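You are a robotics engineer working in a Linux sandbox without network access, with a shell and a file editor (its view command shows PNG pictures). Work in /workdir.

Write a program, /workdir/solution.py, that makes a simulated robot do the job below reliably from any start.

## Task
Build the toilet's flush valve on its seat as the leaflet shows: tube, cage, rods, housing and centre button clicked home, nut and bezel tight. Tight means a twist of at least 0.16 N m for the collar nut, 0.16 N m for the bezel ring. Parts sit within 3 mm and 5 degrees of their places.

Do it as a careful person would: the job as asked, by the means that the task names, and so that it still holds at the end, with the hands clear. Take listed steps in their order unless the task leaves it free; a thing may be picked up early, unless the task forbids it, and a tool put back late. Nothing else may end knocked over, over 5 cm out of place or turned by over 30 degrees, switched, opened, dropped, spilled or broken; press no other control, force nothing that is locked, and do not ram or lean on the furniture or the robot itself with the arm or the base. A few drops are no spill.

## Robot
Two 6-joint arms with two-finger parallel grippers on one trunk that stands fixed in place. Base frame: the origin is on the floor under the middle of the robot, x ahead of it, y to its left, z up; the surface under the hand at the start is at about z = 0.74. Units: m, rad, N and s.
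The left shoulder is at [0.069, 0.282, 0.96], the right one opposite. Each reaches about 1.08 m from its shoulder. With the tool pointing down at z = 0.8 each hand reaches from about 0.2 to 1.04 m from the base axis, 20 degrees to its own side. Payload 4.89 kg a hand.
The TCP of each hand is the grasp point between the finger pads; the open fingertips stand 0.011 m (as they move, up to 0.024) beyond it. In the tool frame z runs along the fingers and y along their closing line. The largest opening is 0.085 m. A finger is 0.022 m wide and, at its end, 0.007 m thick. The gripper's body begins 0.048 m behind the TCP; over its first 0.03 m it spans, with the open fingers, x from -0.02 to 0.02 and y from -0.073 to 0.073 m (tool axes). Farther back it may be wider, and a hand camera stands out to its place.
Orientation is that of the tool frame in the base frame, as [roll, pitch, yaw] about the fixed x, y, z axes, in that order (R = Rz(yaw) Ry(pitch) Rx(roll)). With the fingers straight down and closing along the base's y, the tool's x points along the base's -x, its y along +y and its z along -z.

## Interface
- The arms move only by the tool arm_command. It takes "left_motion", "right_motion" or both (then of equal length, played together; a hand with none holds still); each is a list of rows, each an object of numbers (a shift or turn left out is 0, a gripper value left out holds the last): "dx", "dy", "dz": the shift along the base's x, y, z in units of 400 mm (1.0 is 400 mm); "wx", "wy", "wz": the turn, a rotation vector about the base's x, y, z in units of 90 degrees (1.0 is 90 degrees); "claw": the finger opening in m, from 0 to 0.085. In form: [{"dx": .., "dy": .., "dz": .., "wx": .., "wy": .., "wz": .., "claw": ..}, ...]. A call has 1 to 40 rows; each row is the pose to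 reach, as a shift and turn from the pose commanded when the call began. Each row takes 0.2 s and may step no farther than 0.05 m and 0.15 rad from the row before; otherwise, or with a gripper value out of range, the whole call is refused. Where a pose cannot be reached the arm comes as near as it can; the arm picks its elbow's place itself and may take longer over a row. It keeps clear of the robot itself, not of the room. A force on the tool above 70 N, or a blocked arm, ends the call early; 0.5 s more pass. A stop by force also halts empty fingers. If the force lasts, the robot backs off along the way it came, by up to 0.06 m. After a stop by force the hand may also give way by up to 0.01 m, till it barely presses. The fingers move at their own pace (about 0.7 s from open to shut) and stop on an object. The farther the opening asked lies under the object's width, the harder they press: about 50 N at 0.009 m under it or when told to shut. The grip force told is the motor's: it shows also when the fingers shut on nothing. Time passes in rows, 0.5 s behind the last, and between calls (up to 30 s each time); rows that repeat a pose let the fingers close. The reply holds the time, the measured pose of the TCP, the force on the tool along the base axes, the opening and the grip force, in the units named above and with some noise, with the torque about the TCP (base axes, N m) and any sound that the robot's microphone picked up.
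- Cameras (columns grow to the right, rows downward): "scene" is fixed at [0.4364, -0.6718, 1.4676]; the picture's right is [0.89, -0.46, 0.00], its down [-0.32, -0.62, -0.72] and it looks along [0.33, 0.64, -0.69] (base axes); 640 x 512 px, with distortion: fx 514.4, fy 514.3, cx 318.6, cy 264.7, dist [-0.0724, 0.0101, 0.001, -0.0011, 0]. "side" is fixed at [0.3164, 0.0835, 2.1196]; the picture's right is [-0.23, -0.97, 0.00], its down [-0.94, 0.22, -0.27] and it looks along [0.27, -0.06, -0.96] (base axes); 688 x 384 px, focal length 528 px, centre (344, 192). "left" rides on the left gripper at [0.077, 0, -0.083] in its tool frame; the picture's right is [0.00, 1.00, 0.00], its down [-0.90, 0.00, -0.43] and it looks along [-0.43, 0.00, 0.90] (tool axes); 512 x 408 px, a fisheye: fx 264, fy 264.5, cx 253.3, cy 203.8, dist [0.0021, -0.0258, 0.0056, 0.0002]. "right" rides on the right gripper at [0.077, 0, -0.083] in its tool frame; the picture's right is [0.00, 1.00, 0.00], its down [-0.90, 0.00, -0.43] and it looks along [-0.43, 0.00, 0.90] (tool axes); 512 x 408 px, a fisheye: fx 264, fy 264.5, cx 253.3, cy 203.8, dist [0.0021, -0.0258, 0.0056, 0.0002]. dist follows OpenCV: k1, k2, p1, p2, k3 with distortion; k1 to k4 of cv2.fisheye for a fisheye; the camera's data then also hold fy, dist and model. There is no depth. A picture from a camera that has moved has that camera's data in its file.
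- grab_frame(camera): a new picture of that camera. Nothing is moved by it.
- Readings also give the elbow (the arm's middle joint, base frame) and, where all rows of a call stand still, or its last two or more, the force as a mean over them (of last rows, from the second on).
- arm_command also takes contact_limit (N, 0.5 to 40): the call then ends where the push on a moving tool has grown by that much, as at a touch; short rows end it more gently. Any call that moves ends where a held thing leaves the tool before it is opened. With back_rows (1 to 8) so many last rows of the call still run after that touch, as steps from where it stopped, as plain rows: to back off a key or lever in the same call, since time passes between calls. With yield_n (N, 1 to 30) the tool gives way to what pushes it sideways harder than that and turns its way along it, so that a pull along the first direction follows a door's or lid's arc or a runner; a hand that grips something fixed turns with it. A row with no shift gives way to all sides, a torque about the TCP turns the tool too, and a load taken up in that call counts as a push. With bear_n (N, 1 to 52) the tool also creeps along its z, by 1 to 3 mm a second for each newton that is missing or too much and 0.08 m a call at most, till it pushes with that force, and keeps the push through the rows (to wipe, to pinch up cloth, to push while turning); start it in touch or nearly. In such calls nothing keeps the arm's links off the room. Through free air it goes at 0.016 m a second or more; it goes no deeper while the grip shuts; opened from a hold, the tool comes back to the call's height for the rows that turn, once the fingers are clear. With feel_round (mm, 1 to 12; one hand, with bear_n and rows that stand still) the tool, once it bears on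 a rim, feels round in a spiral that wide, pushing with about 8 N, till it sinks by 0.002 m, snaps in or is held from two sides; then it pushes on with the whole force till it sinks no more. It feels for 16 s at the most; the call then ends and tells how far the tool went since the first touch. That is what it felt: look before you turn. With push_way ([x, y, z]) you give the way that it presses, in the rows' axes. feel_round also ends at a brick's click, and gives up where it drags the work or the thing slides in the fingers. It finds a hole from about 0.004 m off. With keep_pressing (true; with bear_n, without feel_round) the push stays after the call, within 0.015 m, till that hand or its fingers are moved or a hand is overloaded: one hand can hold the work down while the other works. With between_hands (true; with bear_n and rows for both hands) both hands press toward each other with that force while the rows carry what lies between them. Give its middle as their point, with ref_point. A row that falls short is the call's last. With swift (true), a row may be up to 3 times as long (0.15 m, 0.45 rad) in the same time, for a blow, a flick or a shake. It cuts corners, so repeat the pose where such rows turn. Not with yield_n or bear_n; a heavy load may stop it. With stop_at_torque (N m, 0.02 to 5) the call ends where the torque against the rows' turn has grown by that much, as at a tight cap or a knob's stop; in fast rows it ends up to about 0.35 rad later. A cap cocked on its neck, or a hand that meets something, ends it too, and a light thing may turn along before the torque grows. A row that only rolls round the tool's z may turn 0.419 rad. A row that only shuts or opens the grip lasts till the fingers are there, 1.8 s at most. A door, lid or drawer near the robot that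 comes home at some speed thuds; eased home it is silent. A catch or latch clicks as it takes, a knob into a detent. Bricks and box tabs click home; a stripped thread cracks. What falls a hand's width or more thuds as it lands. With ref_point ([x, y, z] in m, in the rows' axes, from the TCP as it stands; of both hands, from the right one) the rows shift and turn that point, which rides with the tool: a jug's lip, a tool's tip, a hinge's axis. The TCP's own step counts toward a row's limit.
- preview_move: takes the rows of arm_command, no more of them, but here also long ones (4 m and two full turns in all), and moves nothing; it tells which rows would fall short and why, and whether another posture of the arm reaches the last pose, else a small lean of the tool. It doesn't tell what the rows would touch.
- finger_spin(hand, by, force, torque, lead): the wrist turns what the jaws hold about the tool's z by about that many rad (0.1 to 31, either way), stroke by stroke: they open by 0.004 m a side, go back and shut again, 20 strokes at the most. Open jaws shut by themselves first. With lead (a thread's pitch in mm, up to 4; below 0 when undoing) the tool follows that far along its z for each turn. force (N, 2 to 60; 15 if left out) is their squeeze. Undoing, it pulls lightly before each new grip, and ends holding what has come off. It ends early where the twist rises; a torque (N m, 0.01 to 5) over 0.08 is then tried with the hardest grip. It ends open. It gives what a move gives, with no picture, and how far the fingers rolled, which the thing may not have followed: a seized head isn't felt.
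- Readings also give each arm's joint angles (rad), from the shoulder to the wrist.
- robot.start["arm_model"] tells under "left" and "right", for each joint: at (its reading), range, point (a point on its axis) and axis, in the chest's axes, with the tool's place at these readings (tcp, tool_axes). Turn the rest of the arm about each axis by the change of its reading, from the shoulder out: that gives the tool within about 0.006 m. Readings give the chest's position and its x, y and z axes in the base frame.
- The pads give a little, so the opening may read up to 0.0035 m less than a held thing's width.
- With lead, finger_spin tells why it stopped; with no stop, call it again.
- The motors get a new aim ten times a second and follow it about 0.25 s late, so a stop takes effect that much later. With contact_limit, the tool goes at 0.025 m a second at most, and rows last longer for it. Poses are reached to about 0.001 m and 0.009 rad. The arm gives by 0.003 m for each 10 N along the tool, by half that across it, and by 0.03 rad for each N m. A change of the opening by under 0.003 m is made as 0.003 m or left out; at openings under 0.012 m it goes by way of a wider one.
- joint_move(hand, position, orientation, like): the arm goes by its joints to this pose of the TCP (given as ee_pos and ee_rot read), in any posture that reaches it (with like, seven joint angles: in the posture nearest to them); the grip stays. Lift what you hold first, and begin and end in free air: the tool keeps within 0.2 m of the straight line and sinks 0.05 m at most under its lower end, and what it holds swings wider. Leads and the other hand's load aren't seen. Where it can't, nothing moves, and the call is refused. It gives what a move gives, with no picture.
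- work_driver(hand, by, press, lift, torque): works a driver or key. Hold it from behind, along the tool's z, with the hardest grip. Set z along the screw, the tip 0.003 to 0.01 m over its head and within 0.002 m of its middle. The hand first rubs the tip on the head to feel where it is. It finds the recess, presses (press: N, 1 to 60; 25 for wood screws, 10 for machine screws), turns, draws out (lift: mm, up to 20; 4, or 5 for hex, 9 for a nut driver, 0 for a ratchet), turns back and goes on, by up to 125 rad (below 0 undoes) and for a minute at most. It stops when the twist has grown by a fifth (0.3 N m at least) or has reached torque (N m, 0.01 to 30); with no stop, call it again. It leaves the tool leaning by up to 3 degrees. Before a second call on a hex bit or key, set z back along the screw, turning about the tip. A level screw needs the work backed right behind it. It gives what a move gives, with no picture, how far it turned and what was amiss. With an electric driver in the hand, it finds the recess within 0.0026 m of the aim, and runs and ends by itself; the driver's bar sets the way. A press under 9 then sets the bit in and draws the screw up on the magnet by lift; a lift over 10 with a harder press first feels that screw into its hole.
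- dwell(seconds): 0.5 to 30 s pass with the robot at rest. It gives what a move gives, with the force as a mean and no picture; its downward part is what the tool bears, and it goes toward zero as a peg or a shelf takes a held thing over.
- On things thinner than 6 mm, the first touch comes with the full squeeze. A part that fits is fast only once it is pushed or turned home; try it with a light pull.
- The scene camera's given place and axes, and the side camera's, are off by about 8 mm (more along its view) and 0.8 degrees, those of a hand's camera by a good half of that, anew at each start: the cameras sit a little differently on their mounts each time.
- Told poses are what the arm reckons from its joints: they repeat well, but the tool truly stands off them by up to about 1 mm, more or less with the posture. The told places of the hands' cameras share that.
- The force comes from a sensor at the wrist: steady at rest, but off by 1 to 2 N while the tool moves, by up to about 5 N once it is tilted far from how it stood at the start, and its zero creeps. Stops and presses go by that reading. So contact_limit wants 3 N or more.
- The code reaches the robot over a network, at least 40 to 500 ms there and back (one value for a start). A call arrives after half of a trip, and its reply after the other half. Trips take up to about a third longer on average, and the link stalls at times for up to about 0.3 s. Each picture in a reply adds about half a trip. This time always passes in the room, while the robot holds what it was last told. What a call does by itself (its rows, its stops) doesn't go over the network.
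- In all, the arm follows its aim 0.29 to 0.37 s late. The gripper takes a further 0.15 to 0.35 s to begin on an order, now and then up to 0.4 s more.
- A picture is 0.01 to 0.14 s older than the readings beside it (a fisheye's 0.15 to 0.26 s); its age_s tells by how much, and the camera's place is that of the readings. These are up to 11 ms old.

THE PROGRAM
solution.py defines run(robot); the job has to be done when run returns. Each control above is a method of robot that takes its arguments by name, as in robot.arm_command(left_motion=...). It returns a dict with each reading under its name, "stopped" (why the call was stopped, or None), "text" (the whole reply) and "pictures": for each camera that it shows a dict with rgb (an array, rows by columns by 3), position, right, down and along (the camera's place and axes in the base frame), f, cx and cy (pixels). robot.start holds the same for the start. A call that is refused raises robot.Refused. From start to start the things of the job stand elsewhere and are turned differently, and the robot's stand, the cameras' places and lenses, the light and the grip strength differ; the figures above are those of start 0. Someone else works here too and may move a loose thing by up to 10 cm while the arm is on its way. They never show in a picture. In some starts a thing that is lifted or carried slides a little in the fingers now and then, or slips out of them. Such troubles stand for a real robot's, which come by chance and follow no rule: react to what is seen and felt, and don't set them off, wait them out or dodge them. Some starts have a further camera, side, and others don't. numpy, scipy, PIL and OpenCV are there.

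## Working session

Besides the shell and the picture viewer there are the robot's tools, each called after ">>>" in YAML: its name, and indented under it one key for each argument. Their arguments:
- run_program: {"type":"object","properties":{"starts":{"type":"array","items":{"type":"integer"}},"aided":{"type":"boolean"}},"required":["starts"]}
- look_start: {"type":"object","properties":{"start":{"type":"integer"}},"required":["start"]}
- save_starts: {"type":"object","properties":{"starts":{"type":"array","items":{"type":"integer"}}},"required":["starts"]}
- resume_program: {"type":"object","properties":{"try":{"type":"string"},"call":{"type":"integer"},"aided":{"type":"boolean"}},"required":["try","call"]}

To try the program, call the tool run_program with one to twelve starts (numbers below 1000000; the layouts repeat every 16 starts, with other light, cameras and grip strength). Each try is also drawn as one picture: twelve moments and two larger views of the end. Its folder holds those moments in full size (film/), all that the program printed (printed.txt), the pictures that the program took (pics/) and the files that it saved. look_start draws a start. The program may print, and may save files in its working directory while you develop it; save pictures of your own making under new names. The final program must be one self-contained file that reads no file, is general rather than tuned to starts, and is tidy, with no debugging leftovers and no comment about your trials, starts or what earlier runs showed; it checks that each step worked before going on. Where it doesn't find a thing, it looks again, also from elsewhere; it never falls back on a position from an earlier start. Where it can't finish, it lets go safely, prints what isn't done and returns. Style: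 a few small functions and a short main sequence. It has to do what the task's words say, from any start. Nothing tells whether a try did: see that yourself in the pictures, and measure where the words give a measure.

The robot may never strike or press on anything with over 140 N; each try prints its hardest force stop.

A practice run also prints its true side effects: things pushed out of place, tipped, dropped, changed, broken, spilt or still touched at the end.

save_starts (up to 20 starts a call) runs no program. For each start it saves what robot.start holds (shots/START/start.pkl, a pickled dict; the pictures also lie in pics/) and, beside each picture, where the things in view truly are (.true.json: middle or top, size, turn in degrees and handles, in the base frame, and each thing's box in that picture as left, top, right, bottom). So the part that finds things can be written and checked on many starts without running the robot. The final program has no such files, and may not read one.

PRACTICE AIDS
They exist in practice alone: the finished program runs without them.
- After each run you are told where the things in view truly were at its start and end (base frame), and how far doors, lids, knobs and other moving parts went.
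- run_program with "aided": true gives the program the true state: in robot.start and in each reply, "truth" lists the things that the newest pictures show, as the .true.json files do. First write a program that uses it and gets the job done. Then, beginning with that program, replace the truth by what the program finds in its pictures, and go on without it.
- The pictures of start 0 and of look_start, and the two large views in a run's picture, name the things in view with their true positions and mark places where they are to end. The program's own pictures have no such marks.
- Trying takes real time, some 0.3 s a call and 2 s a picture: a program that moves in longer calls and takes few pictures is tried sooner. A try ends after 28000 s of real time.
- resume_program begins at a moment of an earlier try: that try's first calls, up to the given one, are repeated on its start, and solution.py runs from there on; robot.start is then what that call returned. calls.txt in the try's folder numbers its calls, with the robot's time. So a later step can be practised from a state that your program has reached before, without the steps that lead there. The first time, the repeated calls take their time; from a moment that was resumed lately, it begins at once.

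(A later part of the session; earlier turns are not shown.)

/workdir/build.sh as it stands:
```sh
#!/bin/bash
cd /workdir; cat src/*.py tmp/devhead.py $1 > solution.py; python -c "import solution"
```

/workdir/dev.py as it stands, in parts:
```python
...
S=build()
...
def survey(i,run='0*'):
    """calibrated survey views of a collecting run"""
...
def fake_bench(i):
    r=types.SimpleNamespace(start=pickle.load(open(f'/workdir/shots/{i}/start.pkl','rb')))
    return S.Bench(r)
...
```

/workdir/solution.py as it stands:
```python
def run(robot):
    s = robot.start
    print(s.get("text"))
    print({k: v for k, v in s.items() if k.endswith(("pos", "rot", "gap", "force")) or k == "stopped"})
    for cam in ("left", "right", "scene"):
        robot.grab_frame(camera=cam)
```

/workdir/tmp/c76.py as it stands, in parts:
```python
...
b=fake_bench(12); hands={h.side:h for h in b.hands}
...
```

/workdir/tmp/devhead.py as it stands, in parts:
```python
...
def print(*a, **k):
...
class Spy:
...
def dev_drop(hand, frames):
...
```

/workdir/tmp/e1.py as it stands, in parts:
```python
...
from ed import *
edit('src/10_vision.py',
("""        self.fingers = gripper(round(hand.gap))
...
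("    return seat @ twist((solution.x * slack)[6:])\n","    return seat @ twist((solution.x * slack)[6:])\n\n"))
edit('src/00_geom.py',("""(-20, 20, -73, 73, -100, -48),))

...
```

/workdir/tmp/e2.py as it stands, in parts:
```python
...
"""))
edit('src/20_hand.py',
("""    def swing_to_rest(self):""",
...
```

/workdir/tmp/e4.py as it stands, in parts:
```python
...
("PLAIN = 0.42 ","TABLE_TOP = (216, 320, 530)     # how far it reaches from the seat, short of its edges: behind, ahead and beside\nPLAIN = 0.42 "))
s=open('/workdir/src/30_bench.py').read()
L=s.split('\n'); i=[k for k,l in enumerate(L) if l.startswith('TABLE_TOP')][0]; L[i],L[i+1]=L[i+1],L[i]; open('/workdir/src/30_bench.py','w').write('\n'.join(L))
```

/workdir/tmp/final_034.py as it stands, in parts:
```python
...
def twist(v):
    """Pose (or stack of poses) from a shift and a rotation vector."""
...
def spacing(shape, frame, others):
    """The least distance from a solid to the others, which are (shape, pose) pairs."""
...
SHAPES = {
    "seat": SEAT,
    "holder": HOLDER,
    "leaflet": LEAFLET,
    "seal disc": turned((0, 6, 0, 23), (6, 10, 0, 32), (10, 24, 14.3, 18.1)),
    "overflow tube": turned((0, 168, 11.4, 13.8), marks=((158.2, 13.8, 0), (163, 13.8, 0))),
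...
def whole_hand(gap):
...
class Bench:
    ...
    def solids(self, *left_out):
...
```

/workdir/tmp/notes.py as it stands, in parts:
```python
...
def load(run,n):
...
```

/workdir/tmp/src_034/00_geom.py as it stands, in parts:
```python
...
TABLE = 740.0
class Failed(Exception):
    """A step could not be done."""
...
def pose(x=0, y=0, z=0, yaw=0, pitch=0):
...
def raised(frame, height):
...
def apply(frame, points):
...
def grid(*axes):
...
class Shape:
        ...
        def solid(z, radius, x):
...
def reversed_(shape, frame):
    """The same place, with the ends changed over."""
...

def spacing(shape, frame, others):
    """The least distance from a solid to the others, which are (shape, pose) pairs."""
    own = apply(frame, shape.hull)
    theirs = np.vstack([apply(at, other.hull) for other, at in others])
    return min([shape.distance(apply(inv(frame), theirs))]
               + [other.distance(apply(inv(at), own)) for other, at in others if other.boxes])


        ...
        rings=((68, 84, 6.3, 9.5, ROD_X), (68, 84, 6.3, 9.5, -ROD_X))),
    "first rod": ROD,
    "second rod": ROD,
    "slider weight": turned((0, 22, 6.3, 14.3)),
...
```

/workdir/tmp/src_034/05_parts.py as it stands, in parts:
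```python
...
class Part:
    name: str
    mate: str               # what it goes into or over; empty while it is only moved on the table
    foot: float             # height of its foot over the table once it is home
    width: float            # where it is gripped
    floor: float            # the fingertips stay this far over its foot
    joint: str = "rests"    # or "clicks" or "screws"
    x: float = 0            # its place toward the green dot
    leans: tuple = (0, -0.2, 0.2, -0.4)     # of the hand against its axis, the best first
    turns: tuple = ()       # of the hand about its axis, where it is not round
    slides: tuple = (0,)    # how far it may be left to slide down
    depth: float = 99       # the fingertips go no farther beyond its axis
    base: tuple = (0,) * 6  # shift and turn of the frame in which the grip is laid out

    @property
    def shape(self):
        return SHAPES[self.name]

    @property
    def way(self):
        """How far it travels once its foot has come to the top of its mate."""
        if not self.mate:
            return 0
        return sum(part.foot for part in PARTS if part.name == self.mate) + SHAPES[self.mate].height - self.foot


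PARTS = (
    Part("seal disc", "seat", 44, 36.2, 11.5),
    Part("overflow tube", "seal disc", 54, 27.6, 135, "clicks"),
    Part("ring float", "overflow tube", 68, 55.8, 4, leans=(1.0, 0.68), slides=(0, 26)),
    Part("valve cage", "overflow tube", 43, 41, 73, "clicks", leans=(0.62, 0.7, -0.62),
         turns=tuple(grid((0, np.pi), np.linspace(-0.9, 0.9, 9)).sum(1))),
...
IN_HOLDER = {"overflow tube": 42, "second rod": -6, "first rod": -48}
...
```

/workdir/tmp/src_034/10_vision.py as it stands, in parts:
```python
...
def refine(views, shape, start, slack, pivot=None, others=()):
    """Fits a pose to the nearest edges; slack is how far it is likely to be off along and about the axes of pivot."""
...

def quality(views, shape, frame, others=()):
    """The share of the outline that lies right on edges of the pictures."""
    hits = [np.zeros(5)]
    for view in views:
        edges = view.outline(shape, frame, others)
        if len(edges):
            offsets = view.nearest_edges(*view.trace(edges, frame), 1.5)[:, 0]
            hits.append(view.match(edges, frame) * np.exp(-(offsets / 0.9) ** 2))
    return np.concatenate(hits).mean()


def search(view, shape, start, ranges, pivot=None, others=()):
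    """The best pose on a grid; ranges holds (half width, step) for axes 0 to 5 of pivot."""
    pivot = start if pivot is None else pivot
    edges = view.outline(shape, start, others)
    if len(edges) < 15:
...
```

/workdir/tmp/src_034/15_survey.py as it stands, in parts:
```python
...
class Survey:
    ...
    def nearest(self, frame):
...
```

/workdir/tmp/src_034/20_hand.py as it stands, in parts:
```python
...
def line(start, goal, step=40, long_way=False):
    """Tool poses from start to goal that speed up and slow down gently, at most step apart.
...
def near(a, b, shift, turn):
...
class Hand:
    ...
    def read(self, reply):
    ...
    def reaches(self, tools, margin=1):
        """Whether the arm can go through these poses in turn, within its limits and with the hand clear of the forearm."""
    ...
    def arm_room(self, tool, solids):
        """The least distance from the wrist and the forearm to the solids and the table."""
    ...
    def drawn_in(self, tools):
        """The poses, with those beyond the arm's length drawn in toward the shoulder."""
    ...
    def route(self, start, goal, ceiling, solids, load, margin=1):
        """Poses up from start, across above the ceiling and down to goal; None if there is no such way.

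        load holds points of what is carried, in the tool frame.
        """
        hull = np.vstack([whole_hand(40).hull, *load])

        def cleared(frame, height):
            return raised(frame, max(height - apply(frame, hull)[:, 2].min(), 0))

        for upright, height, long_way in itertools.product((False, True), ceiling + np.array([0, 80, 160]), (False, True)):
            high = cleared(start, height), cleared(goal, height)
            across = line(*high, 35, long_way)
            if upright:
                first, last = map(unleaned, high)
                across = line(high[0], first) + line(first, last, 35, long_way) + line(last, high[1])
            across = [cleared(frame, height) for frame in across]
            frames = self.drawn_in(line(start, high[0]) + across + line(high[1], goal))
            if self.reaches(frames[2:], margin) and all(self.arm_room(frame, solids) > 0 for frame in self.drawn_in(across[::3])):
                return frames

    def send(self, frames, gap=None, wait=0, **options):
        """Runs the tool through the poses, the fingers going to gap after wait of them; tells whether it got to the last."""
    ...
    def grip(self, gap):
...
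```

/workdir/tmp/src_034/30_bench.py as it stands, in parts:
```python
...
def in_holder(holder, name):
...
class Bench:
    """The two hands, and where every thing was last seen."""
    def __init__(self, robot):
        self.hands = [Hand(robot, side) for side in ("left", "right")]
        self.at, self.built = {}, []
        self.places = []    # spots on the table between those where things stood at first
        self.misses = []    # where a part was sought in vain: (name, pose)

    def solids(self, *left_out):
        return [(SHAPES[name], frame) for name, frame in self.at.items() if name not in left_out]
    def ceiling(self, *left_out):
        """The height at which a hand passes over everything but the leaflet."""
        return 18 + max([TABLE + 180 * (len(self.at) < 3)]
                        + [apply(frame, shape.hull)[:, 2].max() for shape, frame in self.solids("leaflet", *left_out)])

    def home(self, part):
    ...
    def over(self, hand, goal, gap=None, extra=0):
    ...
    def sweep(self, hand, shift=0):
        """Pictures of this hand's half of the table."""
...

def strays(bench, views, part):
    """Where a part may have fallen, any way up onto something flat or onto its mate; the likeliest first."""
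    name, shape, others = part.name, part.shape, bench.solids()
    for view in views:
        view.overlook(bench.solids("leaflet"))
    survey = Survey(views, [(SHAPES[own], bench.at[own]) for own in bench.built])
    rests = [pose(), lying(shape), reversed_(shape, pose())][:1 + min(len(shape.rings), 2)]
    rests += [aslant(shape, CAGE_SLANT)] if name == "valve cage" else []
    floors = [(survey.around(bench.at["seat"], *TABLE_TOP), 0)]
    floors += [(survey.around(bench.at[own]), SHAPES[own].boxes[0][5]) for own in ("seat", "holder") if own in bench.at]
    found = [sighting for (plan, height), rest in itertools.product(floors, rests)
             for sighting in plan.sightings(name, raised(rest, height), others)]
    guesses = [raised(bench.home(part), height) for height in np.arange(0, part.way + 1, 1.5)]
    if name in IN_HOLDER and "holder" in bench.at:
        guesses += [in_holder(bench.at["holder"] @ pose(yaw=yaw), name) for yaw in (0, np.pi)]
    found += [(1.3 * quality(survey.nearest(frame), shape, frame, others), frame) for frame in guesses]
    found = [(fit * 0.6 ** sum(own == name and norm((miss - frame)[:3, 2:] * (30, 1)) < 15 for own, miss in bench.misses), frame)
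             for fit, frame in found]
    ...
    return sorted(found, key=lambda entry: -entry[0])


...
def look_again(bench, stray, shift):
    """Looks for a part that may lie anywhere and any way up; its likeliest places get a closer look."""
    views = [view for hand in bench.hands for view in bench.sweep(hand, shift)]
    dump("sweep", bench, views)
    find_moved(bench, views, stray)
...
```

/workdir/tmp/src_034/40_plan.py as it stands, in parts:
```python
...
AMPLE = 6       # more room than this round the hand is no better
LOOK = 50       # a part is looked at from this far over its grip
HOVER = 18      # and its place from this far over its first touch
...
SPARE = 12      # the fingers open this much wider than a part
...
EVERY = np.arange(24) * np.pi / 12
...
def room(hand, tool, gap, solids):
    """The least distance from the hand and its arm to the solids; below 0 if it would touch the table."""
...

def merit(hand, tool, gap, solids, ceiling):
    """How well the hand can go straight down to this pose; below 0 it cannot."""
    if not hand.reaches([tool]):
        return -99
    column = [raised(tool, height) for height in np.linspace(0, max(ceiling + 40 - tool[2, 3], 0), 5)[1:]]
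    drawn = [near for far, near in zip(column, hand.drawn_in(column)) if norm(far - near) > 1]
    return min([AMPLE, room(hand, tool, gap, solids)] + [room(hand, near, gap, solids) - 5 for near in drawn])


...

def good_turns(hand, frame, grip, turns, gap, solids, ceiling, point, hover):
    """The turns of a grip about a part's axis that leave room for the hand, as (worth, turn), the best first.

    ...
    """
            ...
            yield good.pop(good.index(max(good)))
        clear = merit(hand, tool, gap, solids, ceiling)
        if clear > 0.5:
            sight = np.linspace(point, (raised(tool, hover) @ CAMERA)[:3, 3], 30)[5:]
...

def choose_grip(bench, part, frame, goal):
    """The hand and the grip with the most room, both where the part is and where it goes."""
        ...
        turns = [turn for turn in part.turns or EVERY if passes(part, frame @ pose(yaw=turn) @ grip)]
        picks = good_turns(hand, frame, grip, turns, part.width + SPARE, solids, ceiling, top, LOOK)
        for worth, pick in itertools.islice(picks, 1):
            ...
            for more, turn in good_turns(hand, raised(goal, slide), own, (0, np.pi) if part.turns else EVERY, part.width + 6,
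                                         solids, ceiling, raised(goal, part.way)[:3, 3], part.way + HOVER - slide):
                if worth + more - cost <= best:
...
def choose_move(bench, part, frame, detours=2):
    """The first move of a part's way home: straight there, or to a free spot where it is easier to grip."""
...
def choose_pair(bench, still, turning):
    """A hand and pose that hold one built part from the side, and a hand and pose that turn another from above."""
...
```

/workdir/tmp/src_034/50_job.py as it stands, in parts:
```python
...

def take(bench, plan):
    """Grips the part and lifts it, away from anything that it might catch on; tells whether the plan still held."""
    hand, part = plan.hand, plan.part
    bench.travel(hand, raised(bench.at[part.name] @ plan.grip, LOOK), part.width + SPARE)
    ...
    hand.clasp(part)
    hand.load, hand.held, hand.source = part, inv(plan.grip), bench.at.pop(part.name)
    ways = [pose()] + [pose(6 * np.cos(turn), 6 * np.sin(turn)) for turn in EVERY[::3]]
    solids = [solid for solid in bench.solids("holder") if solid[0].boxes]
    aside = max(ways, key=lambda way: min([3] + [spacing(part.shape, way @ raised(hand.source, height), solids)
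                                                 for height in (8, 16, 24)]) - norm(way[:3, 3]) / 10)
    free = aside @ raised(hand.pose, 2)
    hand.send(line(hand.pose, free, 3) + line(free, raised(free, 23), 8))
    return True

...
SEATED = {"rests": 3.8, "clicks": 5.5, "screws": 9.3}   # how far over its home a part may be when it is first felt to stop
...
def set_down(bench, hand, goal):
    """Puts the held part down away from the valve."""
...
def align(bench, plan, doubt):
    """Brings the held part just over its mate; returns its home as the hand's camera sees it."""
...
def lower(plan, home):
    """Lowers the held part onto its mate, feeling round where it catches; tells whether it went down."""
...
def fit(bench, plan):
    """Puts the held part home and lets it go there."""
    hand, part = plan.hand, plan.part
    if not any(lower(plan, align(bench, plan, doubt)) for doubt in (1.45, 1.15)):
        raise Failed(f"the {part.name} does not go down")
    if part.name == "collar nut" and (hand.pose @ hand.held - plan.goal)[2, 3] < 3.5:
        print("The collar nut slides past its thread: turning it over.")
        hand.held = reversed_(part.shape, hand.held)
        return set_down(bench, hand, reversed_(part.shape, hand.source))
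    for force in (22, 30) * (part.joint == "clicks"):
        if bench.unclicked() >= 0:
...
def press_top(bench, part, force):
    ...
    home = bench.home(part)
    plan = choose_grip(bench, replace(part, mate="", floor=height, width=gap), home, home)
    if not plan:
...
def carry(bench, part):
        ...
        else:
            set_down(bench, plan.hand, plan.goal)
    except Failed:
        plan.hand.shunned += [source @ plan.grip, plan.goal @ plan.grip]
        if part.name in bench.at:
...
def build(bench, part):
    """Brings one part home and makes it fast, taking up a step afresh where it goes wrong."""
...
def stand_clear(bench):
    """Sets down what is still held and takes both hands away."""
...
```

>>> resume_program:
  try: "034_start76"
  call: 468

```text
start 76: the program ran to its end; ended at 1551 s after 3 calls; force stops 1, the hardest at 84 N; side effects: dual bridge is still touched; picture: runs/037_start76/film.png
truly, at the start (base frame, m): seal disc middle [0.816, -0.055, 0.752], turned 158.0 degrees; ring float middle [0.51, -0.11, 0.755], turned -124.0 degrees; stop collar middle [0.592, 0.211, 0.748], turned -54.0 degrees; small float middle [0.786, 0.328, 0.756], turned -50.0 degrees; slider weight middle [0.573, 0.279, 0.751], turned -83.0 degrees; top bridge middle [0.569, -0.004, 0.745], turned -84.0 degrees; ring button middle [0.699, -0.434, 0.754], turned 52.0 degrees; overflow tube middle [0.721, 0.156, 0.83], turned -120.0 degrees; valve cage middle [0.827, 0.178, 0.786], turned -96.0 degrees; guide rod middle [0.697, 0.115, 0.787], turned -120.0 degrees; guide rod middle [0.676, 0.078, 0.787], turned -120.0 degrees; collar nut middle [0.542, -0.344, 0.746], turned 29.0 degrees; button housing middle [0.664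, -0.27, 0.756], turned -25.0 degrees; centre button middle [0.572, -0.219, 0.75], turned 106.0 degrees; bezel ring middle [0.791, -0.188, 0.747], turned 32.0 degrees; parts holder middle [0.7, 0.12, 0.751], turned -120.0 degrees
truly, at the end (base frame, m): seal disc middle [0.671, -0.1, 0.797], turned 145.0 degrees; stop collar middle [0.669, -0.063, 0.876], turned -113.0 degrees; small float middle [0.667, -0.063, 0.9], turned -122.0 degrees; slider weight middle [0.671, -0.137, 0.878], turned -9.0 degrees; top bridge middle [0.667, -0.098, 0.937], turned -87.0 degrees; ring button middle [0.699, -0.434, 0.754], turned 52.0 degrees; overflow tube middle [0.669, -0.099, 0.879], turned -149.0 degrees; valve cage middle [0.67, -0.1, 0.829], turned -89.0 degrees; guide rod middle [0.671, -0.137, 0.899], turned -75.0 degrees; guide rod middle [0.667, -0.062, 0.899], turned 133.0 degrees; collar nut middle [0.667, -0.098, 0.95], turned -146.0 degrees; button housing middle [0.664, -0.27, 0.756], turned -25.0 degrees; centre button middle [0.572, -0.219, 0.75], turned 106.0 degrees; bezel ring middle [0.791, -0.188, 0.747], turned 32.0 degrees; leaflet middle [0.99, -0.169, 0.873], turned -91.0 degrees; parts holder middle [0.7, 0.12, 0.751], turned -120.0 degrees
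clock: 1551.0
left_ee_pos: [0.4499, 0.4996, 1.0808]
left_ee_rot: [-3.136, 0.0, -3.138]
left_force: [-0.8, 1.9, 0.4]
left_wrist_torque: [-0.28, -0.1, 0.01]
left_finger_gap: 0.0848
left_grip_force: 0.0
left_joint angles: [-0.548, -0.272, 0.0, 1.962, 1.688, 1.566, -0.545]
left_elbow: [-0.0341, 0.3548, 1.3691]
right_ee_pos: [0.7029, -0.1752, 0.9381]
right_ee_rot: [-2.817, -0.481, 0.886]
right_force: [3.9, -3.5, -2.2]
right_wrist_torque: [-0.27, 0.27, 0.18]
right_finger_gap: 0.0552
right_grip_force: 0.0
right_joint angles: [-0.033, 0.473, 0.0, 1.628, 2.117, 0.997, 2.147]
right_elbow: [0.2539, -0.4191, 1.338]
right joints allow a turn about the tool's z of: [0.873, -5.061]
chest position: [-0.0003, -0.0001, 0.9601]
chest axes: [[1.0, 0.0001, 0.0001], [-0.0001, 1.0, 0.0001], [-0.0001, -0.0001, 1.0]]
heard: pop, pop
stops so far: 1, the hardest at 84 N
stopped in row 13 (right hand): the force on the tool passed its limit at 84 N (the readings are from after the stop); the commanded pose is now the measured one
{'stopped': 'stopped in row 13 (right hand): the force on the tool passed its limit at 84 N (the readings are from after the stop); the commanded pose is now the measured one', 'left_ee_pos': [0.4499, 0.4996, 1.0808], 'left_ee_rot': [-3.136, 0.0, -3.138], 'left_force': [-0.8, 1.9, 0.4], 'left_finger_gap': 0.0848, 'left_grip_force': 0.0, 'right_ee_pos': [0.7029, -0.1752, 0.9381], 'right_ee_rot': [-2.817, -0.481, 0.886], 'right_force': [3.9, -3.5, -2.2], 'right_finger_gap': 0.0552, 'right_grip_force': 0.0}
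```

```bash
cd /workdir && cp tmp/final_034.py solution.py && cat > tmp/c76c.py <<'E'
import sys; sys.path.insert(0,'/workdir/tmp')
from c76 import *
R=S.Rotation.from_euler('xyz',[-2.817,-0.481,0.886]).as_rotvec()
br=[(S.SHAPES['top bridge'],b.at['top bridge'])]
for z in range(1000,790,-15):
    t=S.twist(np.r_[702.9,-175.2,z,R])
    print(z,'bridge',round(S.spacing(S.whole_hand(52),t,br),1),'all',round(S.spacing(S.whole_hand(52),t,b.solids()),1))
E
python tmp/c76c.py; cat tmp/plan.py; sed -n '/^def room/,/^def table_moves/p' src/40_plan.py | grep -nE "say|note|DEV"; grep -n "dev_drop\|DEV\[" src/*.py; cat tmp/dropbuild.py; cat tmp/cagedrop.py
```

```text
1000 bridge 12 all 12
985 bridge 12 all 12
970 bridge 12 all 12
955 bridge 8.1 all 8.1
940 bridge -2.2 all -2.2
925 bridge -5.0 all -5.0
910 bridge -1.2 all -1.2
895 bridge -3.6 all -3.6
880 bridge 1.1 all -3.1
865 bridge 1.7 all -1.7
850 bridge 5.6 all -3.6
835 bridge 12 all -0.4
820 bridge 12 all -0.5
805 bridge 12 all 1.5
import sys; sys.path.insert(0,'/workdir')
from dev import *
import itertools
S.say=lambda *a:None
for i in map(int,sys.argv[1:]):
    b=fake_bench(i); b.at=pickle.load(open(f'tmp/at{i}.pkl','rb')); out=[]; t0=time.time()
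    spots=[f[:2,3] for n,f in b.at.items() if n!='leaflet']; b.places=[(a+c)/2 for a,c in itertools.combinations_with_replacement(spots,2)]
    for p in S.PARTS:
        for k in range(3):
            pl=S.choose_move(b,p,b.at[p.name]) if p.name in b.at else None
            if pl is None: out.append(p.name+' NONE'); break
            t=b.at[p.name]@pl.grip; u=S.raised(pl.goal,pl.slide)@pl.grip
            lean=np.arccos(-pl.grip[2,2])*np.sign(pl.grip[2,0]); so=b.solids(p.name)
            r=S.room(pl.hand,t,p.width+S.SPARE,so),S.room(pl.hand,u,p.width+6,so)
            if not pl.part.mate: out.append(f'{p.name} MOVED {pl.hand.side} {lean:.1f} {pl.goal[:2,3].round()}'); b.at[p.name]=pl.goal; continue
            if r[0]<5 or abs(lean-pl.part.leans[0])>.01 or pl.slide: out.append('%s %s l%.1f %.0f/%.0f s%d'%(p.name.split()[1],pl.hand.side[0],lean,*r,pl.slide))
            break
        b.at[p.name]=b.home(p)
    print(i,'; '.join(out),round(time.time()-t0),flush=True)
src/30_bench.py:93:            dev_drop(hand, frames)
src/50_job.py:302:            DEV["fails"] += 1
src/50_job.py:303:            if DEV["fails"] > DEV.get("most", 8): raise

_run = run
def run(robot):
    start = int(os.getcwd().split('start')[-1]); rng = np.random.default_rng(start)
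    DEV['drop'] = {p.name: rng.uniform(0.08, 0.97) for p in PARTS[start % 4::4] + (PART['collar nut'],) * (start % 2) if p.name != 'valve cage'}; DEV['most'] = 14
    _run(robot)

_dev_drop = dev_drop
def dev_drop(hand, frames):
    if hand.load and hand.load.mate and DEV['left'].get(hand.load.name):
        DEV['left'][hand.load.name] -= 1
        DEV['drop'] = {hand.load.name: DEV['rng'].uniform(0.12, 0.75)}
        _dev_drop(hand, frames)
def run(robot):
    start = int(os.getcwd().split('start')[-1]); DEV['rng'] = np.random.default_rng(start)
    DEV['left'] = {'valve cage': 2, 'button housing': 1}; DEV['most'] = 7
    bench = Bench(Spy(robot))
    try:
        look_round(bench)
        for part in PARTS[:4] + (PART['button housing'],):
            checkpoint(bench, "before " + part.name, quiet=True)
            build(bench, part)
            print('built', part.name)
    except Failed as trouble:
        print('Stopped', trouble)
    stand_clear(bench)
```

```bash
cd /workdir && cat > tmp/ed76.py <<'E'
def sub(f, a, b):
    p='/workdir/src/'+f; s=open(p).read(); assert s.count(a)==1,(f,a,s.count(a)); open(p,'w').write(s.replace(a,b))

sub('00_geom.py','''def spacing(shape, frame, others):
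    """The least distance from a solid to the others, which are (shape, pose) pairs."""
    own = apply(frame, shape.hull)
    theirs = np.vstack([apply(at, other.hull) for other, at in others])
''','''def spacing(shape, frame, others, rise=0):
    """The least distance from a solid to the others, which are (shape, pose) pairs, while it rises this far."""
    lifts = grid([0], [0], np.linspace(0, rise, 1 + int(rise / 10)))[:, None]
    own = (apply(frame, shape.hull) + lifts).reshape(-1, 3)
    theirs = (np.vstack([apply(at, other.hull) for other, at in others]) - lifts).reshape(-1, 3)
''')

sub('05_parts.py','''    base: tuple = (0,) * 6 ''','''    back: float = 0         # the hand comes in along its fingers from this far
    base: tuple = (0,) * 6 ''')
sub('05_parts.py','''        return sum(part.foot for part in PARTS if part.name == self.mate) + SHAPES[self.mate].height - self.foot
''','''        return sum(part.foot for part in PARTS if part.name == self.mate) + SHAPES[self.mate].height - self.foot

    def slides_past(self, height):
        """Whether, resting this far over its home, it must be upside down: only then does the nut pass its thread."""
        return self.name == "collar nut" and height < 3.5
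''')

sub('10_vision.py','''def quality(views, shape, frame, others=()):
    """The share of the outline that lies right on edges of the pictures."""
    hits = [np.zeros(5)]
''','''def agreement(views, shape, frame, others):
    """How well each edge of the outline lies right on an edge of the pictures; just 0 where those are overlooked."""
    hits = [np.zeros(5)]
''')
sub('10_vision.py','''    return np.concatenate(hits).mean()
''','''    return np.concatenate(hits)


def quality(views, shape, frame, others=()):
    """The share of the outline that lies right on edges of the pictures."""
    return agreement(views, shape, frame, others).mean()
''')

sub('20_hand.py','''        """Poses up from start, across above the ceiling and down to goal; None if there is no such way.
''','''        """Poses up from start and across above the ceiling, and poses down to goal; None if there is no such way.
''')
sub('20_hand.py','''            frames = self.drawn_in(line(start, high[0]) + across + line(high[1], goal))
''','''            aloft, down = self.drawn_in(line(start, high[0]) + across), self.drawn_in(line(high[1], goal))
''')
sub('20_hand.py','''            if self.reaches(frames[2:], margin) and all(self.arm_room(frame, solids) > 0 for frame in self.drawn_in(across[::3])):
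                return frames
''','''            if (self.reaches(aloft[2:] + down, margin)
                    and all(self.arm_room(frame, solids) > 0 for frame in self.drawn_in(across[::3]))):
                return aloft, down
''')

sub('30_bench.py','''        self.misses = []    # where a part was sought in vain: (name, pose)
''','''        self.misses = []    # where a part was sought in vain: (name, pose)
        self.astray = None  # the part that is being sought, till it is gripped again
''')
sub('30_bench.py','''        return 18 + max([TABLE + 180 * (len(self.at) < 3)]
''','''        unseen = self.astray.foot + 6 + self.astray.shape.height if self.astray else 180 * (len(self.at) < 3)
        return 18 + max([TABLE + unseen]
''')
sub('30_bench.py','''def strays(bench, views, part):
''','''def on_mate(survey, part, home, others):
    """The best sighting of a part on its mate, judged only by those of its edges that no known thing accounts for."""
    def share(frame):
        hits = agreement(survey.nearest(frame), part.shape, frame, others)
        return hits.sum() / (np.count_nonzero(hits) + 15)

    rough = max((raised(home, height) for height in np.arange(0, part.way + 1, 1.5)), key=share)
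    frame = refine(survey.nearest(rough), part.shape, rough, (1, 1, 1, 0, 0, 0), None, others)
    return share(frame), reversed_(part.shape, frame) if part.slides_past((frame - home)[2, 3]) else frame


def strays(bench, views, part):
''')
sub('30_bench.py','''    guesses = [raised(bench.home(part), height) for height in np.arange(0, part.way + 1, 1.5)]
    if name in IN_HOLDER and "holder" in bench.at:
        guesses += [in_holder(bench.at["holder"] @ pose(yaw=yaw), name) for yaw in (0, np.pi)]
    found += [(1.3 * quality(survey.nearest(frame), shape, frame, others), frame) for frame in guesses]
''','''    found.append(on_mate(survey, part, bench.home(part), others))
    if name in IN_HOLDER and "holder" in bench.at:
        guesses = [in_holder(bench.at["holder"] @ pose(yaw=yaw), name) for yaw in (0, np.pi)]
        found += [(1.3 * quality(survey.nearest(frame), shape, frame, others), frame) for frame in guesses]
''')
sub('30_bench.py','''    views = [view for hand in bench.hands for view in bench.sweep(hand, shift)]
''','''    bench.astray = stray
    views = [view for hand in bench.hands for view in bench.sweep(hand, shift)]
''')

sub('40_plan.py','''def merit(hand, tool, gap, solids, ceiling):
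    """How well the hand can go straight down to this pose; below 0 it cannot."""
    if not hand.reaches([tool]):
        return -99
    column = [raised(tool, height) for height in np.linspace(0, max(ceiling + 40 - tool[2, 3], 0), 5)[1:]]
    drawn = [near for far, near in zip(column, hand.drawn_in(column)) if norm(far - near) > 1]
    return min([AMPLE, room(hand, tool, gap, solids)] + [room(hand, near, gap, solids) - 5 for near in drawn])
''','''def merit(hand, tool, gap, solids, ceiling, back=0):
    """How well the hand gets to this pose, going straight down to this far behind it; below 0 it cannot."""
    if not hand.reaches([tool]):
        return -99
    rise = max(ceiling + 40 - tool[2, 3], 0)
    column = [raised(tool, height) for height in np.linspace(0, rise, 5)[1:]]
    drawn = [near for far, near in zip(column, hand.drawn_in(column)) if norm(far - near) > 1]
    clear = min([AMPLE, room(hand, tool, gap, solids)] + [room(hand, near, gap, solids) - 5 for near in drawn])
    overhung = clear > 0 and spacing(whole_hand(round(gap)), tool @ pose(z=-back), solids, rise) < clear / 2
    return -AMPLE if overhung else clear
''')
sub('40_plan.py','''def good_turns(hand, frame, grip, turns, gap, solids, ceiling, point, hover):''','''def good_turns(hand, frame, grip, turns, gap, solids, ceiling, point, hover, back):''')
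sub('40_plan.py','''        clear = merit(hand, tool, gap, solids, ceiling)
        if clear > 0.5:''','''        clear = merit(hand, tool, gap, solids, ceiling, back)
        if clear > 0.5:''')
sub('40_plan.py','''part.width + SPARE, solids, ceiling, top, LOOK)''','''part.width + SPARE, solids, ceiling, top, LOOK, part.back)''')
sub('40_plan.py','''part.way + HOVER - slide):''','''part.way + HOVER - slide, part.back):''')

sub('50_job.py','''def take(bench, plan):
    """Grips the part and lifts it, away from anything that it might catch on; tells whether the plan still held."""
''','''def lift(bench, hand):
    """Lifts the gripped part, away from anything that it might catch on."""
    ways = [pose()] + [pose(6 * np.cos(turn), 6 * np.sin(turn)) for turn in EVERY[::3]]
    solids = [solid for solid in bench.solids("holder") if solid[0].boxes]
    aside = max(ways, key=lambda way: min([3] + [spacing(hand.load.shape, way @ raised(hand.source, height), solids)
                                                 for height in (8, 16, 24)]) - norm(way[:3, 3]) / 10)
    free = aside @ raised(hand.pose, 2)
    hand.send(line(hand.pose, free, 3) + line(free, raised(free, 23), 8))


def take(bench, plan):
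    """Grips the part; tells whether the plan still held."""
''')
sub('50_job.py','''    hand.load, hand.held, hand.source = part, inv(plan.grip), bench.at.pop(part.name)
    ways = [pose()] + [pose(6 * np.cos(turn), 6 * np.sin(turn)) for turn in EVERY[::3]]
    solids = [solid for solid in bench.solids("holder") if solid[0].boxes]
    aside = max(ways, key=lambda way: min([3] + [spacing(part.shape, way @ raised(hand.source, height), solids)
                                                 for height in (8, 16, 24)]) - norm(way[:3, 3]) / 10)
    free = aside @ raised(hand.pose, 2)
    hand.send(line(hand.pose, free, 3) + line(free, raised(free, 23), 8))
''','''    hand.load, hand.held, hand.source = part, inv(plan.grip), bench.at.pop(part.name)
    bench.astray = None
''')
sub('50_job.py','''    """Puts the held part home and lets it go there."""
    hand, part = plan.hand, plan.part
    if not any(lower(plan, align(bench, plan, doubt)) for doubt in (1.45, 1.15)):
        raise Failed(f"the {part.name} does not go down")
    if part.name == "collar nut" and (hand.pose @ hand.held - plan.goal)[2, 3] < 3.5:
        print("The collar nut slides past its thread: turning it over.")
        hand.held = reversed_(part.shape, hand.held)
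        return set_down(bench, hand, reversed_(part.shape, hand.source))
''','''    """Puts the gripped part home, unless it has fallen there, and lets it go."""
    hand, part = plan.hand, plan.part
    off = (hand.source - plan.goal)[:3, 3]
    if norm(off[:2]) > 4 or off[2] > SEATED[part.joint]:
        lift(bench, hand)
        if not any(lower(plan, align(bench, plan, doubt)) for doubt in (1.45, 1.15)):
            raise Failed(f"the {part.name} does not go down")
        if part.slides_past((hand.pose @ hand.held - plan.goal)[2, 3]):
            print(f"The {part.name} slides past its thread: turning it over.")
            hand.held = reversed_(part.shape, hand.held)
            return set_down(bench, hand, reversed_(part.shape, hand.source))
''')
sub('50_job.py','''        else:
            set_down(bench, plan.hand, plan.goal)
''','''        else:
            lift(bench, plan.hand)
            set_down(bench, plan.hand, plan.goal)
''')
sub('50_job.py','''replace(part, mate="", floor=height, width=gap), home, home)''','''replace(part, mate="", floor=height, width=gap, back=LOOK), home, home)''')
E
python tmp/ed76.py; sed -n 82,104p src/30_bench.py
```

```text
            except Failed:
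                hand.swing_to_rest()

    def way(self, hand, goal, extra=0):
        load = [apply(hand.held, hand.load.shape.hull)] if hand.load else []
        return hand.route(hand.pose, goal, self.ceiling() + extra, self.solids(), load, 0)

    def over(self, hand, goal, gap=None, extra=0):
        for _ in range(2):
            frames = self.way(hand, goal, extra)
            if frames is None:
                break
            clear = 1 + np.argmax([frame[2, 3] > self.ceiling() + extra + 20 for frame in frames])
            dev_drop(hand, frames)
            arrived = hand.send(frames + [goal] * 2, gap, clear) and near(hand.pose, goal, 15, 0.1)
            if norm(hand.force) > 15 or re.search("force|blocked", str(hand.reply["stopped"])):
                hand.back_off()
                break
            if arrived:
                return
        raise Failed(f"the {hand.side} hand did not get where it had to")

    def view_from(self, hand, place):
```

```bash
cd /workdir && python - <<'E'
p='/workdir/src/30_bench.py'; s=open(p).read()
a=s.index('    def over(self'); b=s.index('            if norm(hand.force) > 15')
s=s[:a]+'''    def over(self, hand, goal, gap=None, extra=0):
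        """While a part is astray, and so may be in the way, the hand comes down gently and stops at a touch."""
        for _ in range(2):
            way = self.way(hand, goal, extra)
            if way is None:
                break
            aloft, down = way[0], way[1] + [goal] * 2
            clear = 1 + np.argmax([frame[2, 3] > self.ceiling() + extra + 20 for frame in aloft + down])
            dev_drop(hand, aloft + down[:-2])
            if self.astray and (aloft[-1] - goal)[2, 3] > 5:
                arrived = hand.send(aloft + aloft[-1:] * 2, gap, clear) and hand.send(down, gap, contact_limit=10)
            else:
                arrived = hand.send(aloft + down, gap, clear)
'''+s[b:]
s=s.replace('''            if arrived:
                return
''','''            if arrived and near(hand.pose, goal, 15, 0.1):
                return
''')
open(p,'w').write(s)
E
cat > tmp/cmp.py <<'E'
import sys; sys.path.insert(0,'/workdir')
import glob,types,pickle,time,itertools,numpy as np
from dataclasses import replace
def load(d,name):
    src=''.join(open(f).read() for f in sorted(glob.glob(d+'/*.py')))
    m=types.ModuleType(name); sys.modules[name]=m; exec(compile(src,name,'exec'),m.__dict__); m.say=lambda *a:None; return m
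O,N=load('/workdir/tmp/src_034','old'),load('/workdir/src','new')
def bench(S,i):
    b=S.Bench(types.SimpleNamespace(start=pickle.load(open(f'/workdir/shots/{i}/start.pkl','rb'))))
    b.at=pickle.load(open(f'/workdir/tmp/at{i}.pkl','rb'))
    spots=[f[:2,3] for n,f in b.at.items() if n!='leaflet']; b.places=[(a+c)/2 for a,c in itertools.combinations_with_replacement(spots,2)]
    return b
def same(a,b): return (a is None)==(b is None) and (a is None or a.hand.side==b.hand.side and np.allclose(a.grip,b.grip) and np.allclose(a.goal,b.goal))
def col(pl,b,frame,gap,back=0):
    t=frame@pl.grip@N.pose(z=-back); return round(float(N.spacing(N.whole_hand(round(gap)),t,b.solids(pl.part.name),max(b.ceiling()+40-t[2,3],0))),1)
for i in map(int,sys.argv[1:]):
    bo,bn=bench(O,i),bench(N,i); out=[]; T=[0,0]
    for po,pn in zip(O.PARTS,N.PARTS):
        for k in range(3):
            t=time.time(); a=O.choose_move(bo,po,bo.at[po.name]); T[0]+=time.time()-t
            t=time.time(); c=N.choose_move(bn,pn,bn.at[pn.name]); T[1]+=time.time()-t
            if not same(a,c): out.append(f'DIFF {pn.name} new={c is not None} oldcol={col(a,bn,bn.at[pn.name],a.part.width+12)},{col(a,bn,a.goal,a.part.width+6)}')
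            if c is None or c.part.mate: break
            bo.at[po.name]=bn.at[pn.name]=c.goal
        h=bn.home(pn); bo.at[po.name]=bn.at[pn.name]=h
        c=N.choose_move(bn,pn,h)
        if c is None or not c.part.mate: out.append(f'athome {pn.name} {"NONE" if c is None else "moved"}')
        bo.built.append(po.name); bn.built.append(pn.name)
        if pn.name in N.PAIRS:
            a,c=O.choose_pair(bo,*O.PAIRS[po.name][:2]),N.choose_pair(bn,*N.PAIRS[pn.name][:2])
            if not np.allclose(a[1],c[1]): out.append('DIFF pair '+pn.name)
        if pn.name in ('second rod','top bridge','bezel ring'):
            for q in ('valve cage','first rod','second rod'):
                ht,gap=N.PRESSED[q]; hq=bn.home(N.PART[q])
                a=O.choose_grip(bo,replace(O.PART[q],mate='',floor=ht,width=gap),hq,hq)
                c=N.choose_grip(bn,replace(N.PART[q],mate='',floor=ht,width=gap,back=N.LOOK),hq,hq)
                if not same(a,c): out.append(f'DIFF press {q}@{pn.name} new={c is not None} oldcol={col(a,bn,N.raised(hq,6),gap,50) if a else None}')
    print(i,'; '.join(out),np.round(T),flush=True)
E
(OMP_NUM_THREADS=1 timeout 560 python tmp/cmp.py 0 1 2 3 4 5 6 7 > tmp/o1.txt 2>&1 &  OMP_NUM_THREADS=1 timeout 560 python tmp/cmp.py 8 9 10 11 12 13 14 15 > tmp/o2.txt 2>&1; wait); cat tmp/o1.txt tmp/o2.txt
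```

```text
0  [4. 7.]
1 DIFF top bridge new=True oldcol=-1.1,10.3 [3. 6.]
2  [3. 5.]
3  [2. 4.]
4  [2. 4.]
5  [2. 4.]
6  [3. 5.]
7  [3. 5.]
8  [3. 5.]
9  [2. 4.]
10  [3. 4.]
11  [2. 4.]
12  [2. 4.]
13  [2. 4.]
14  [4. 6.]
15  [4. 6.]
```

```bash
cd /workdir && cat > tmp/r76.py <<'E'

def run(robot):
    at, mounts, places = pickle.load(open('/workdir/tmp/c76.pkl', 'rb'))
    if 'arm_model' not in robot.start:
        robot.start = {**pickle.load(open('/workdir/shots/12/start.pkl', 'rb')), **robot.start}
    bench = Bench(Spy(robot)); bench.at, bench.places = at, places
    for h, m in zip(bench.hands, mounts): h.mount = m
    for p in PARTS[:10]: bench.at[p.name] = bench.home(p); bench.built.append(p.name)
    bench.hands[0].clicks = 4; bench.at.pop('collar nut')
    try:
        look_again(bench, PART['collar nut'], 0)
        for part in PARTS[10:]:
            build(bench, part)
            print('built', part.name)
    except Failed as trouble:
        print('Stopped', trouble)
    stand_clear(bench)
E
./build.sh tmp/r76.py
```

```text
(no output)
```

>>> resume_program:
  try: "034_start76"
  call: 326

```text
start 76: the program ran to its end; ended at 1569 s after 170 calls; force stops 0; side effects: none; picture: runs/038_start76/film.png
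truly, at the start (base frame, m): seal disc middle [0.816, -0.055, 0.752], turned 158.0 degrees; ring float middle [0.51, -0.11, 0.755], turned -124.0 degrees; stop collar middle [0.592, 0.211, 0.748], turned -54.0 degrees; small float middle [0.786, 0.328, 0.756], turned -50.0 degrees; slider weight middle [0.573, 0.279, 0.751], turned -83.0 degrees; top bridge middle [0.569, -0.004, 0.745], turned -84.0 degrees; ring button middle [0.699, -0.434, 0.754], turned 52.0 degrees; overflow tube middle [0.721, 0.156, 0.83], turned -120.0 degrees; valve cage middle [0.827, 0.178, 0.786], turned -96.0 degrees; guide rod middle [0.697, 0.115, 0.787], turned -120.0 degrees; guide rod middle [0.676, 0.078, 0.787], turned -120.0 degrees; collar nut middle [0.542, -0.344, 0.746], turned 29.0 degrees; button housing middle [0.664, -0.27, 0.756], turned -25.0 degrees; centre button middle [0.572, -0.219, 0.75], turned 106.0 degrees; bezel ring middle [0.791, -0.188, 0.747], turned 32.0 degrees; parts holder middle [0.7, 0.12, 0.751], turned -120.0 degrees
truly, at the end (base frame, m): seal disc middle [0.67, -0.1, 0.796], turned 165.0 degrees; stop collar middle [0.67, -0.063, 0.875], turned -113.0 degrees; small float middle [0.67, -0.064, 0.899], turned -124.0 degrees; slider weight middle [0.671, -0.137, 0.878], turned -9.0 degrees; top bridge middle [0.67, -0.1, 0.931], turned -89.0 degrees; ring button middle [0.67, -0.1, 0.98], turned 81.0 degrees; overflow tube middle [0.67, -0.1, 0.878], turned -131.0 degrees; valve cage middle [0.67, -0.1, 0.829], turned -89.0 degrees; guide rod middle [0.671, -0.137, 0.899], turned -75.0 degrees; guide rod middle [0.67, -0.063, 0.899], turned 133.0 degrees; collar nut middle [0.67, -0.1, 0.942], turned -120.0 degrees; button housing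 middle [0.67, -0.1, 0.966], turned -12.0 degrees; centre button middle [0.67, -0.1, 0.985], turned -62.0 degrees; bezel ring middle [0.67, -0.1, 0.978], turned 38.0 degrees
built collar nut
built button housing
built ring button
built centre button
built bezel ring
```

```bash
cd /workdir && grep -vE "^\[[0-9]+\] #" runs/038_start76/log.txt | cut -c1-220 | head -40
```

```text
[25] gone set()
[25] stray collar nut [(0.54, 1, array([ 670., -100.,  943.])), (0.22, 0, array([691.,  94., 782.])), (0.18, 0, array([685.,  83., 782.])), (0.18, 0, array([684., 105., 782.]))]
[25] collar nut left lean 0.0 slide 0 to overflow tube
[37] stroke False 5.24 [ 0.88 -0.01 -1.55] [ 1.1  2.  16.4] 0.04
[42] stroke False 3.47 [ 0.38  0.19 -2.39] [-2.4  2.1 18.3] 0.05
[47] stroke False 1.7 [-0.12 -0.11 -2.62] [-1.8  3.6 17.8] 0.03
[52] stroke True 1.07 [ 1.18  0.49 -0.86] [-0.7  1.6 -0.4] 0.02
[54] pair 1.4 left [ 1. -0.  0.] -1
[57] holder [ 0.1  -0.04 -0.43] [-0.2  1.1  1.1] 39.6
[61] turn 1 -0.11 [ 0.08 -0.21  0.38] [-0.4 -0.2 -0.3] 0.09
[65] turn 2 -0.03 [-0.02 -0.11  0.48] [ 0.  -0.1 -0.2] 0.25
[69] PRINT built collar nut
[69] button housing right lean 0.0 slide 0 to overflow tube
[81] down [0.25 0.39 1.83] [-0.7  0.4  1. ]
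[82] press 22 [-0.09  0.03  1.83] [-0.6  0.2  1.4] 0
[83]   >> heard: snap
[83] press 30 [0.65 0.36 0.63] [0.2 0.5 0.8] -1
[86] PRINT built button housing
[86] ring button right lean 0.0 slide 0 to button housing
[97] down [ 0.55  0.33 -0.36] [-1.   0.   0.6]
[100] PRINT built ring button
[100] centre button right lean 1.35 slide 0 to ring button
[111] down [-0.28 -0.22  0.4 ] [5.9 0.7 5.5]
[112]   >> heard: snap
[112] press 22 [-0.41 -0.48 -0.86] [5.8 1.3 5.9] -1
[115] PRINT built centre button
[115] bezel ring right lean 0.0 slide 0 to ring button
[127] down [0.03 0.44 7.1 ] [-0.8  0.6  0.6]
[134] stroke False 5.24 [ 0.18  0.39 -1.6 ] [-1.7  1.1 18.1] 0.06
[139] stroke False 3.47 [-0.22  0.39 -3.14] [-1.2  0.1 16.3] 0.05
[144] stroke False 1.7 [ 0.38  0.49 -1.27] [-1.9  0.2 16.7] 0.05
[149] stroke True 1.08 [ 0.08  0.49 -1.11] [-0.4  0.4  1. ] 0.01
[151] pair 3.0 left [ 0.26 -0.97  0.  ] -1
[156] holder [-0.6  -0.1  -0.03] [1.8 0.  1.5] 50.8
[160] turn 1 0.13 [ 0.78 -0.21 -0.1 ] [-0.2 -0.1 -0.7] -0.09
[164] turn 2 0.03 [-0.02 -0.41  0.4 ] [-0.5  0.  -0.5] -0.29
[168] PRINT built bezel ring
```

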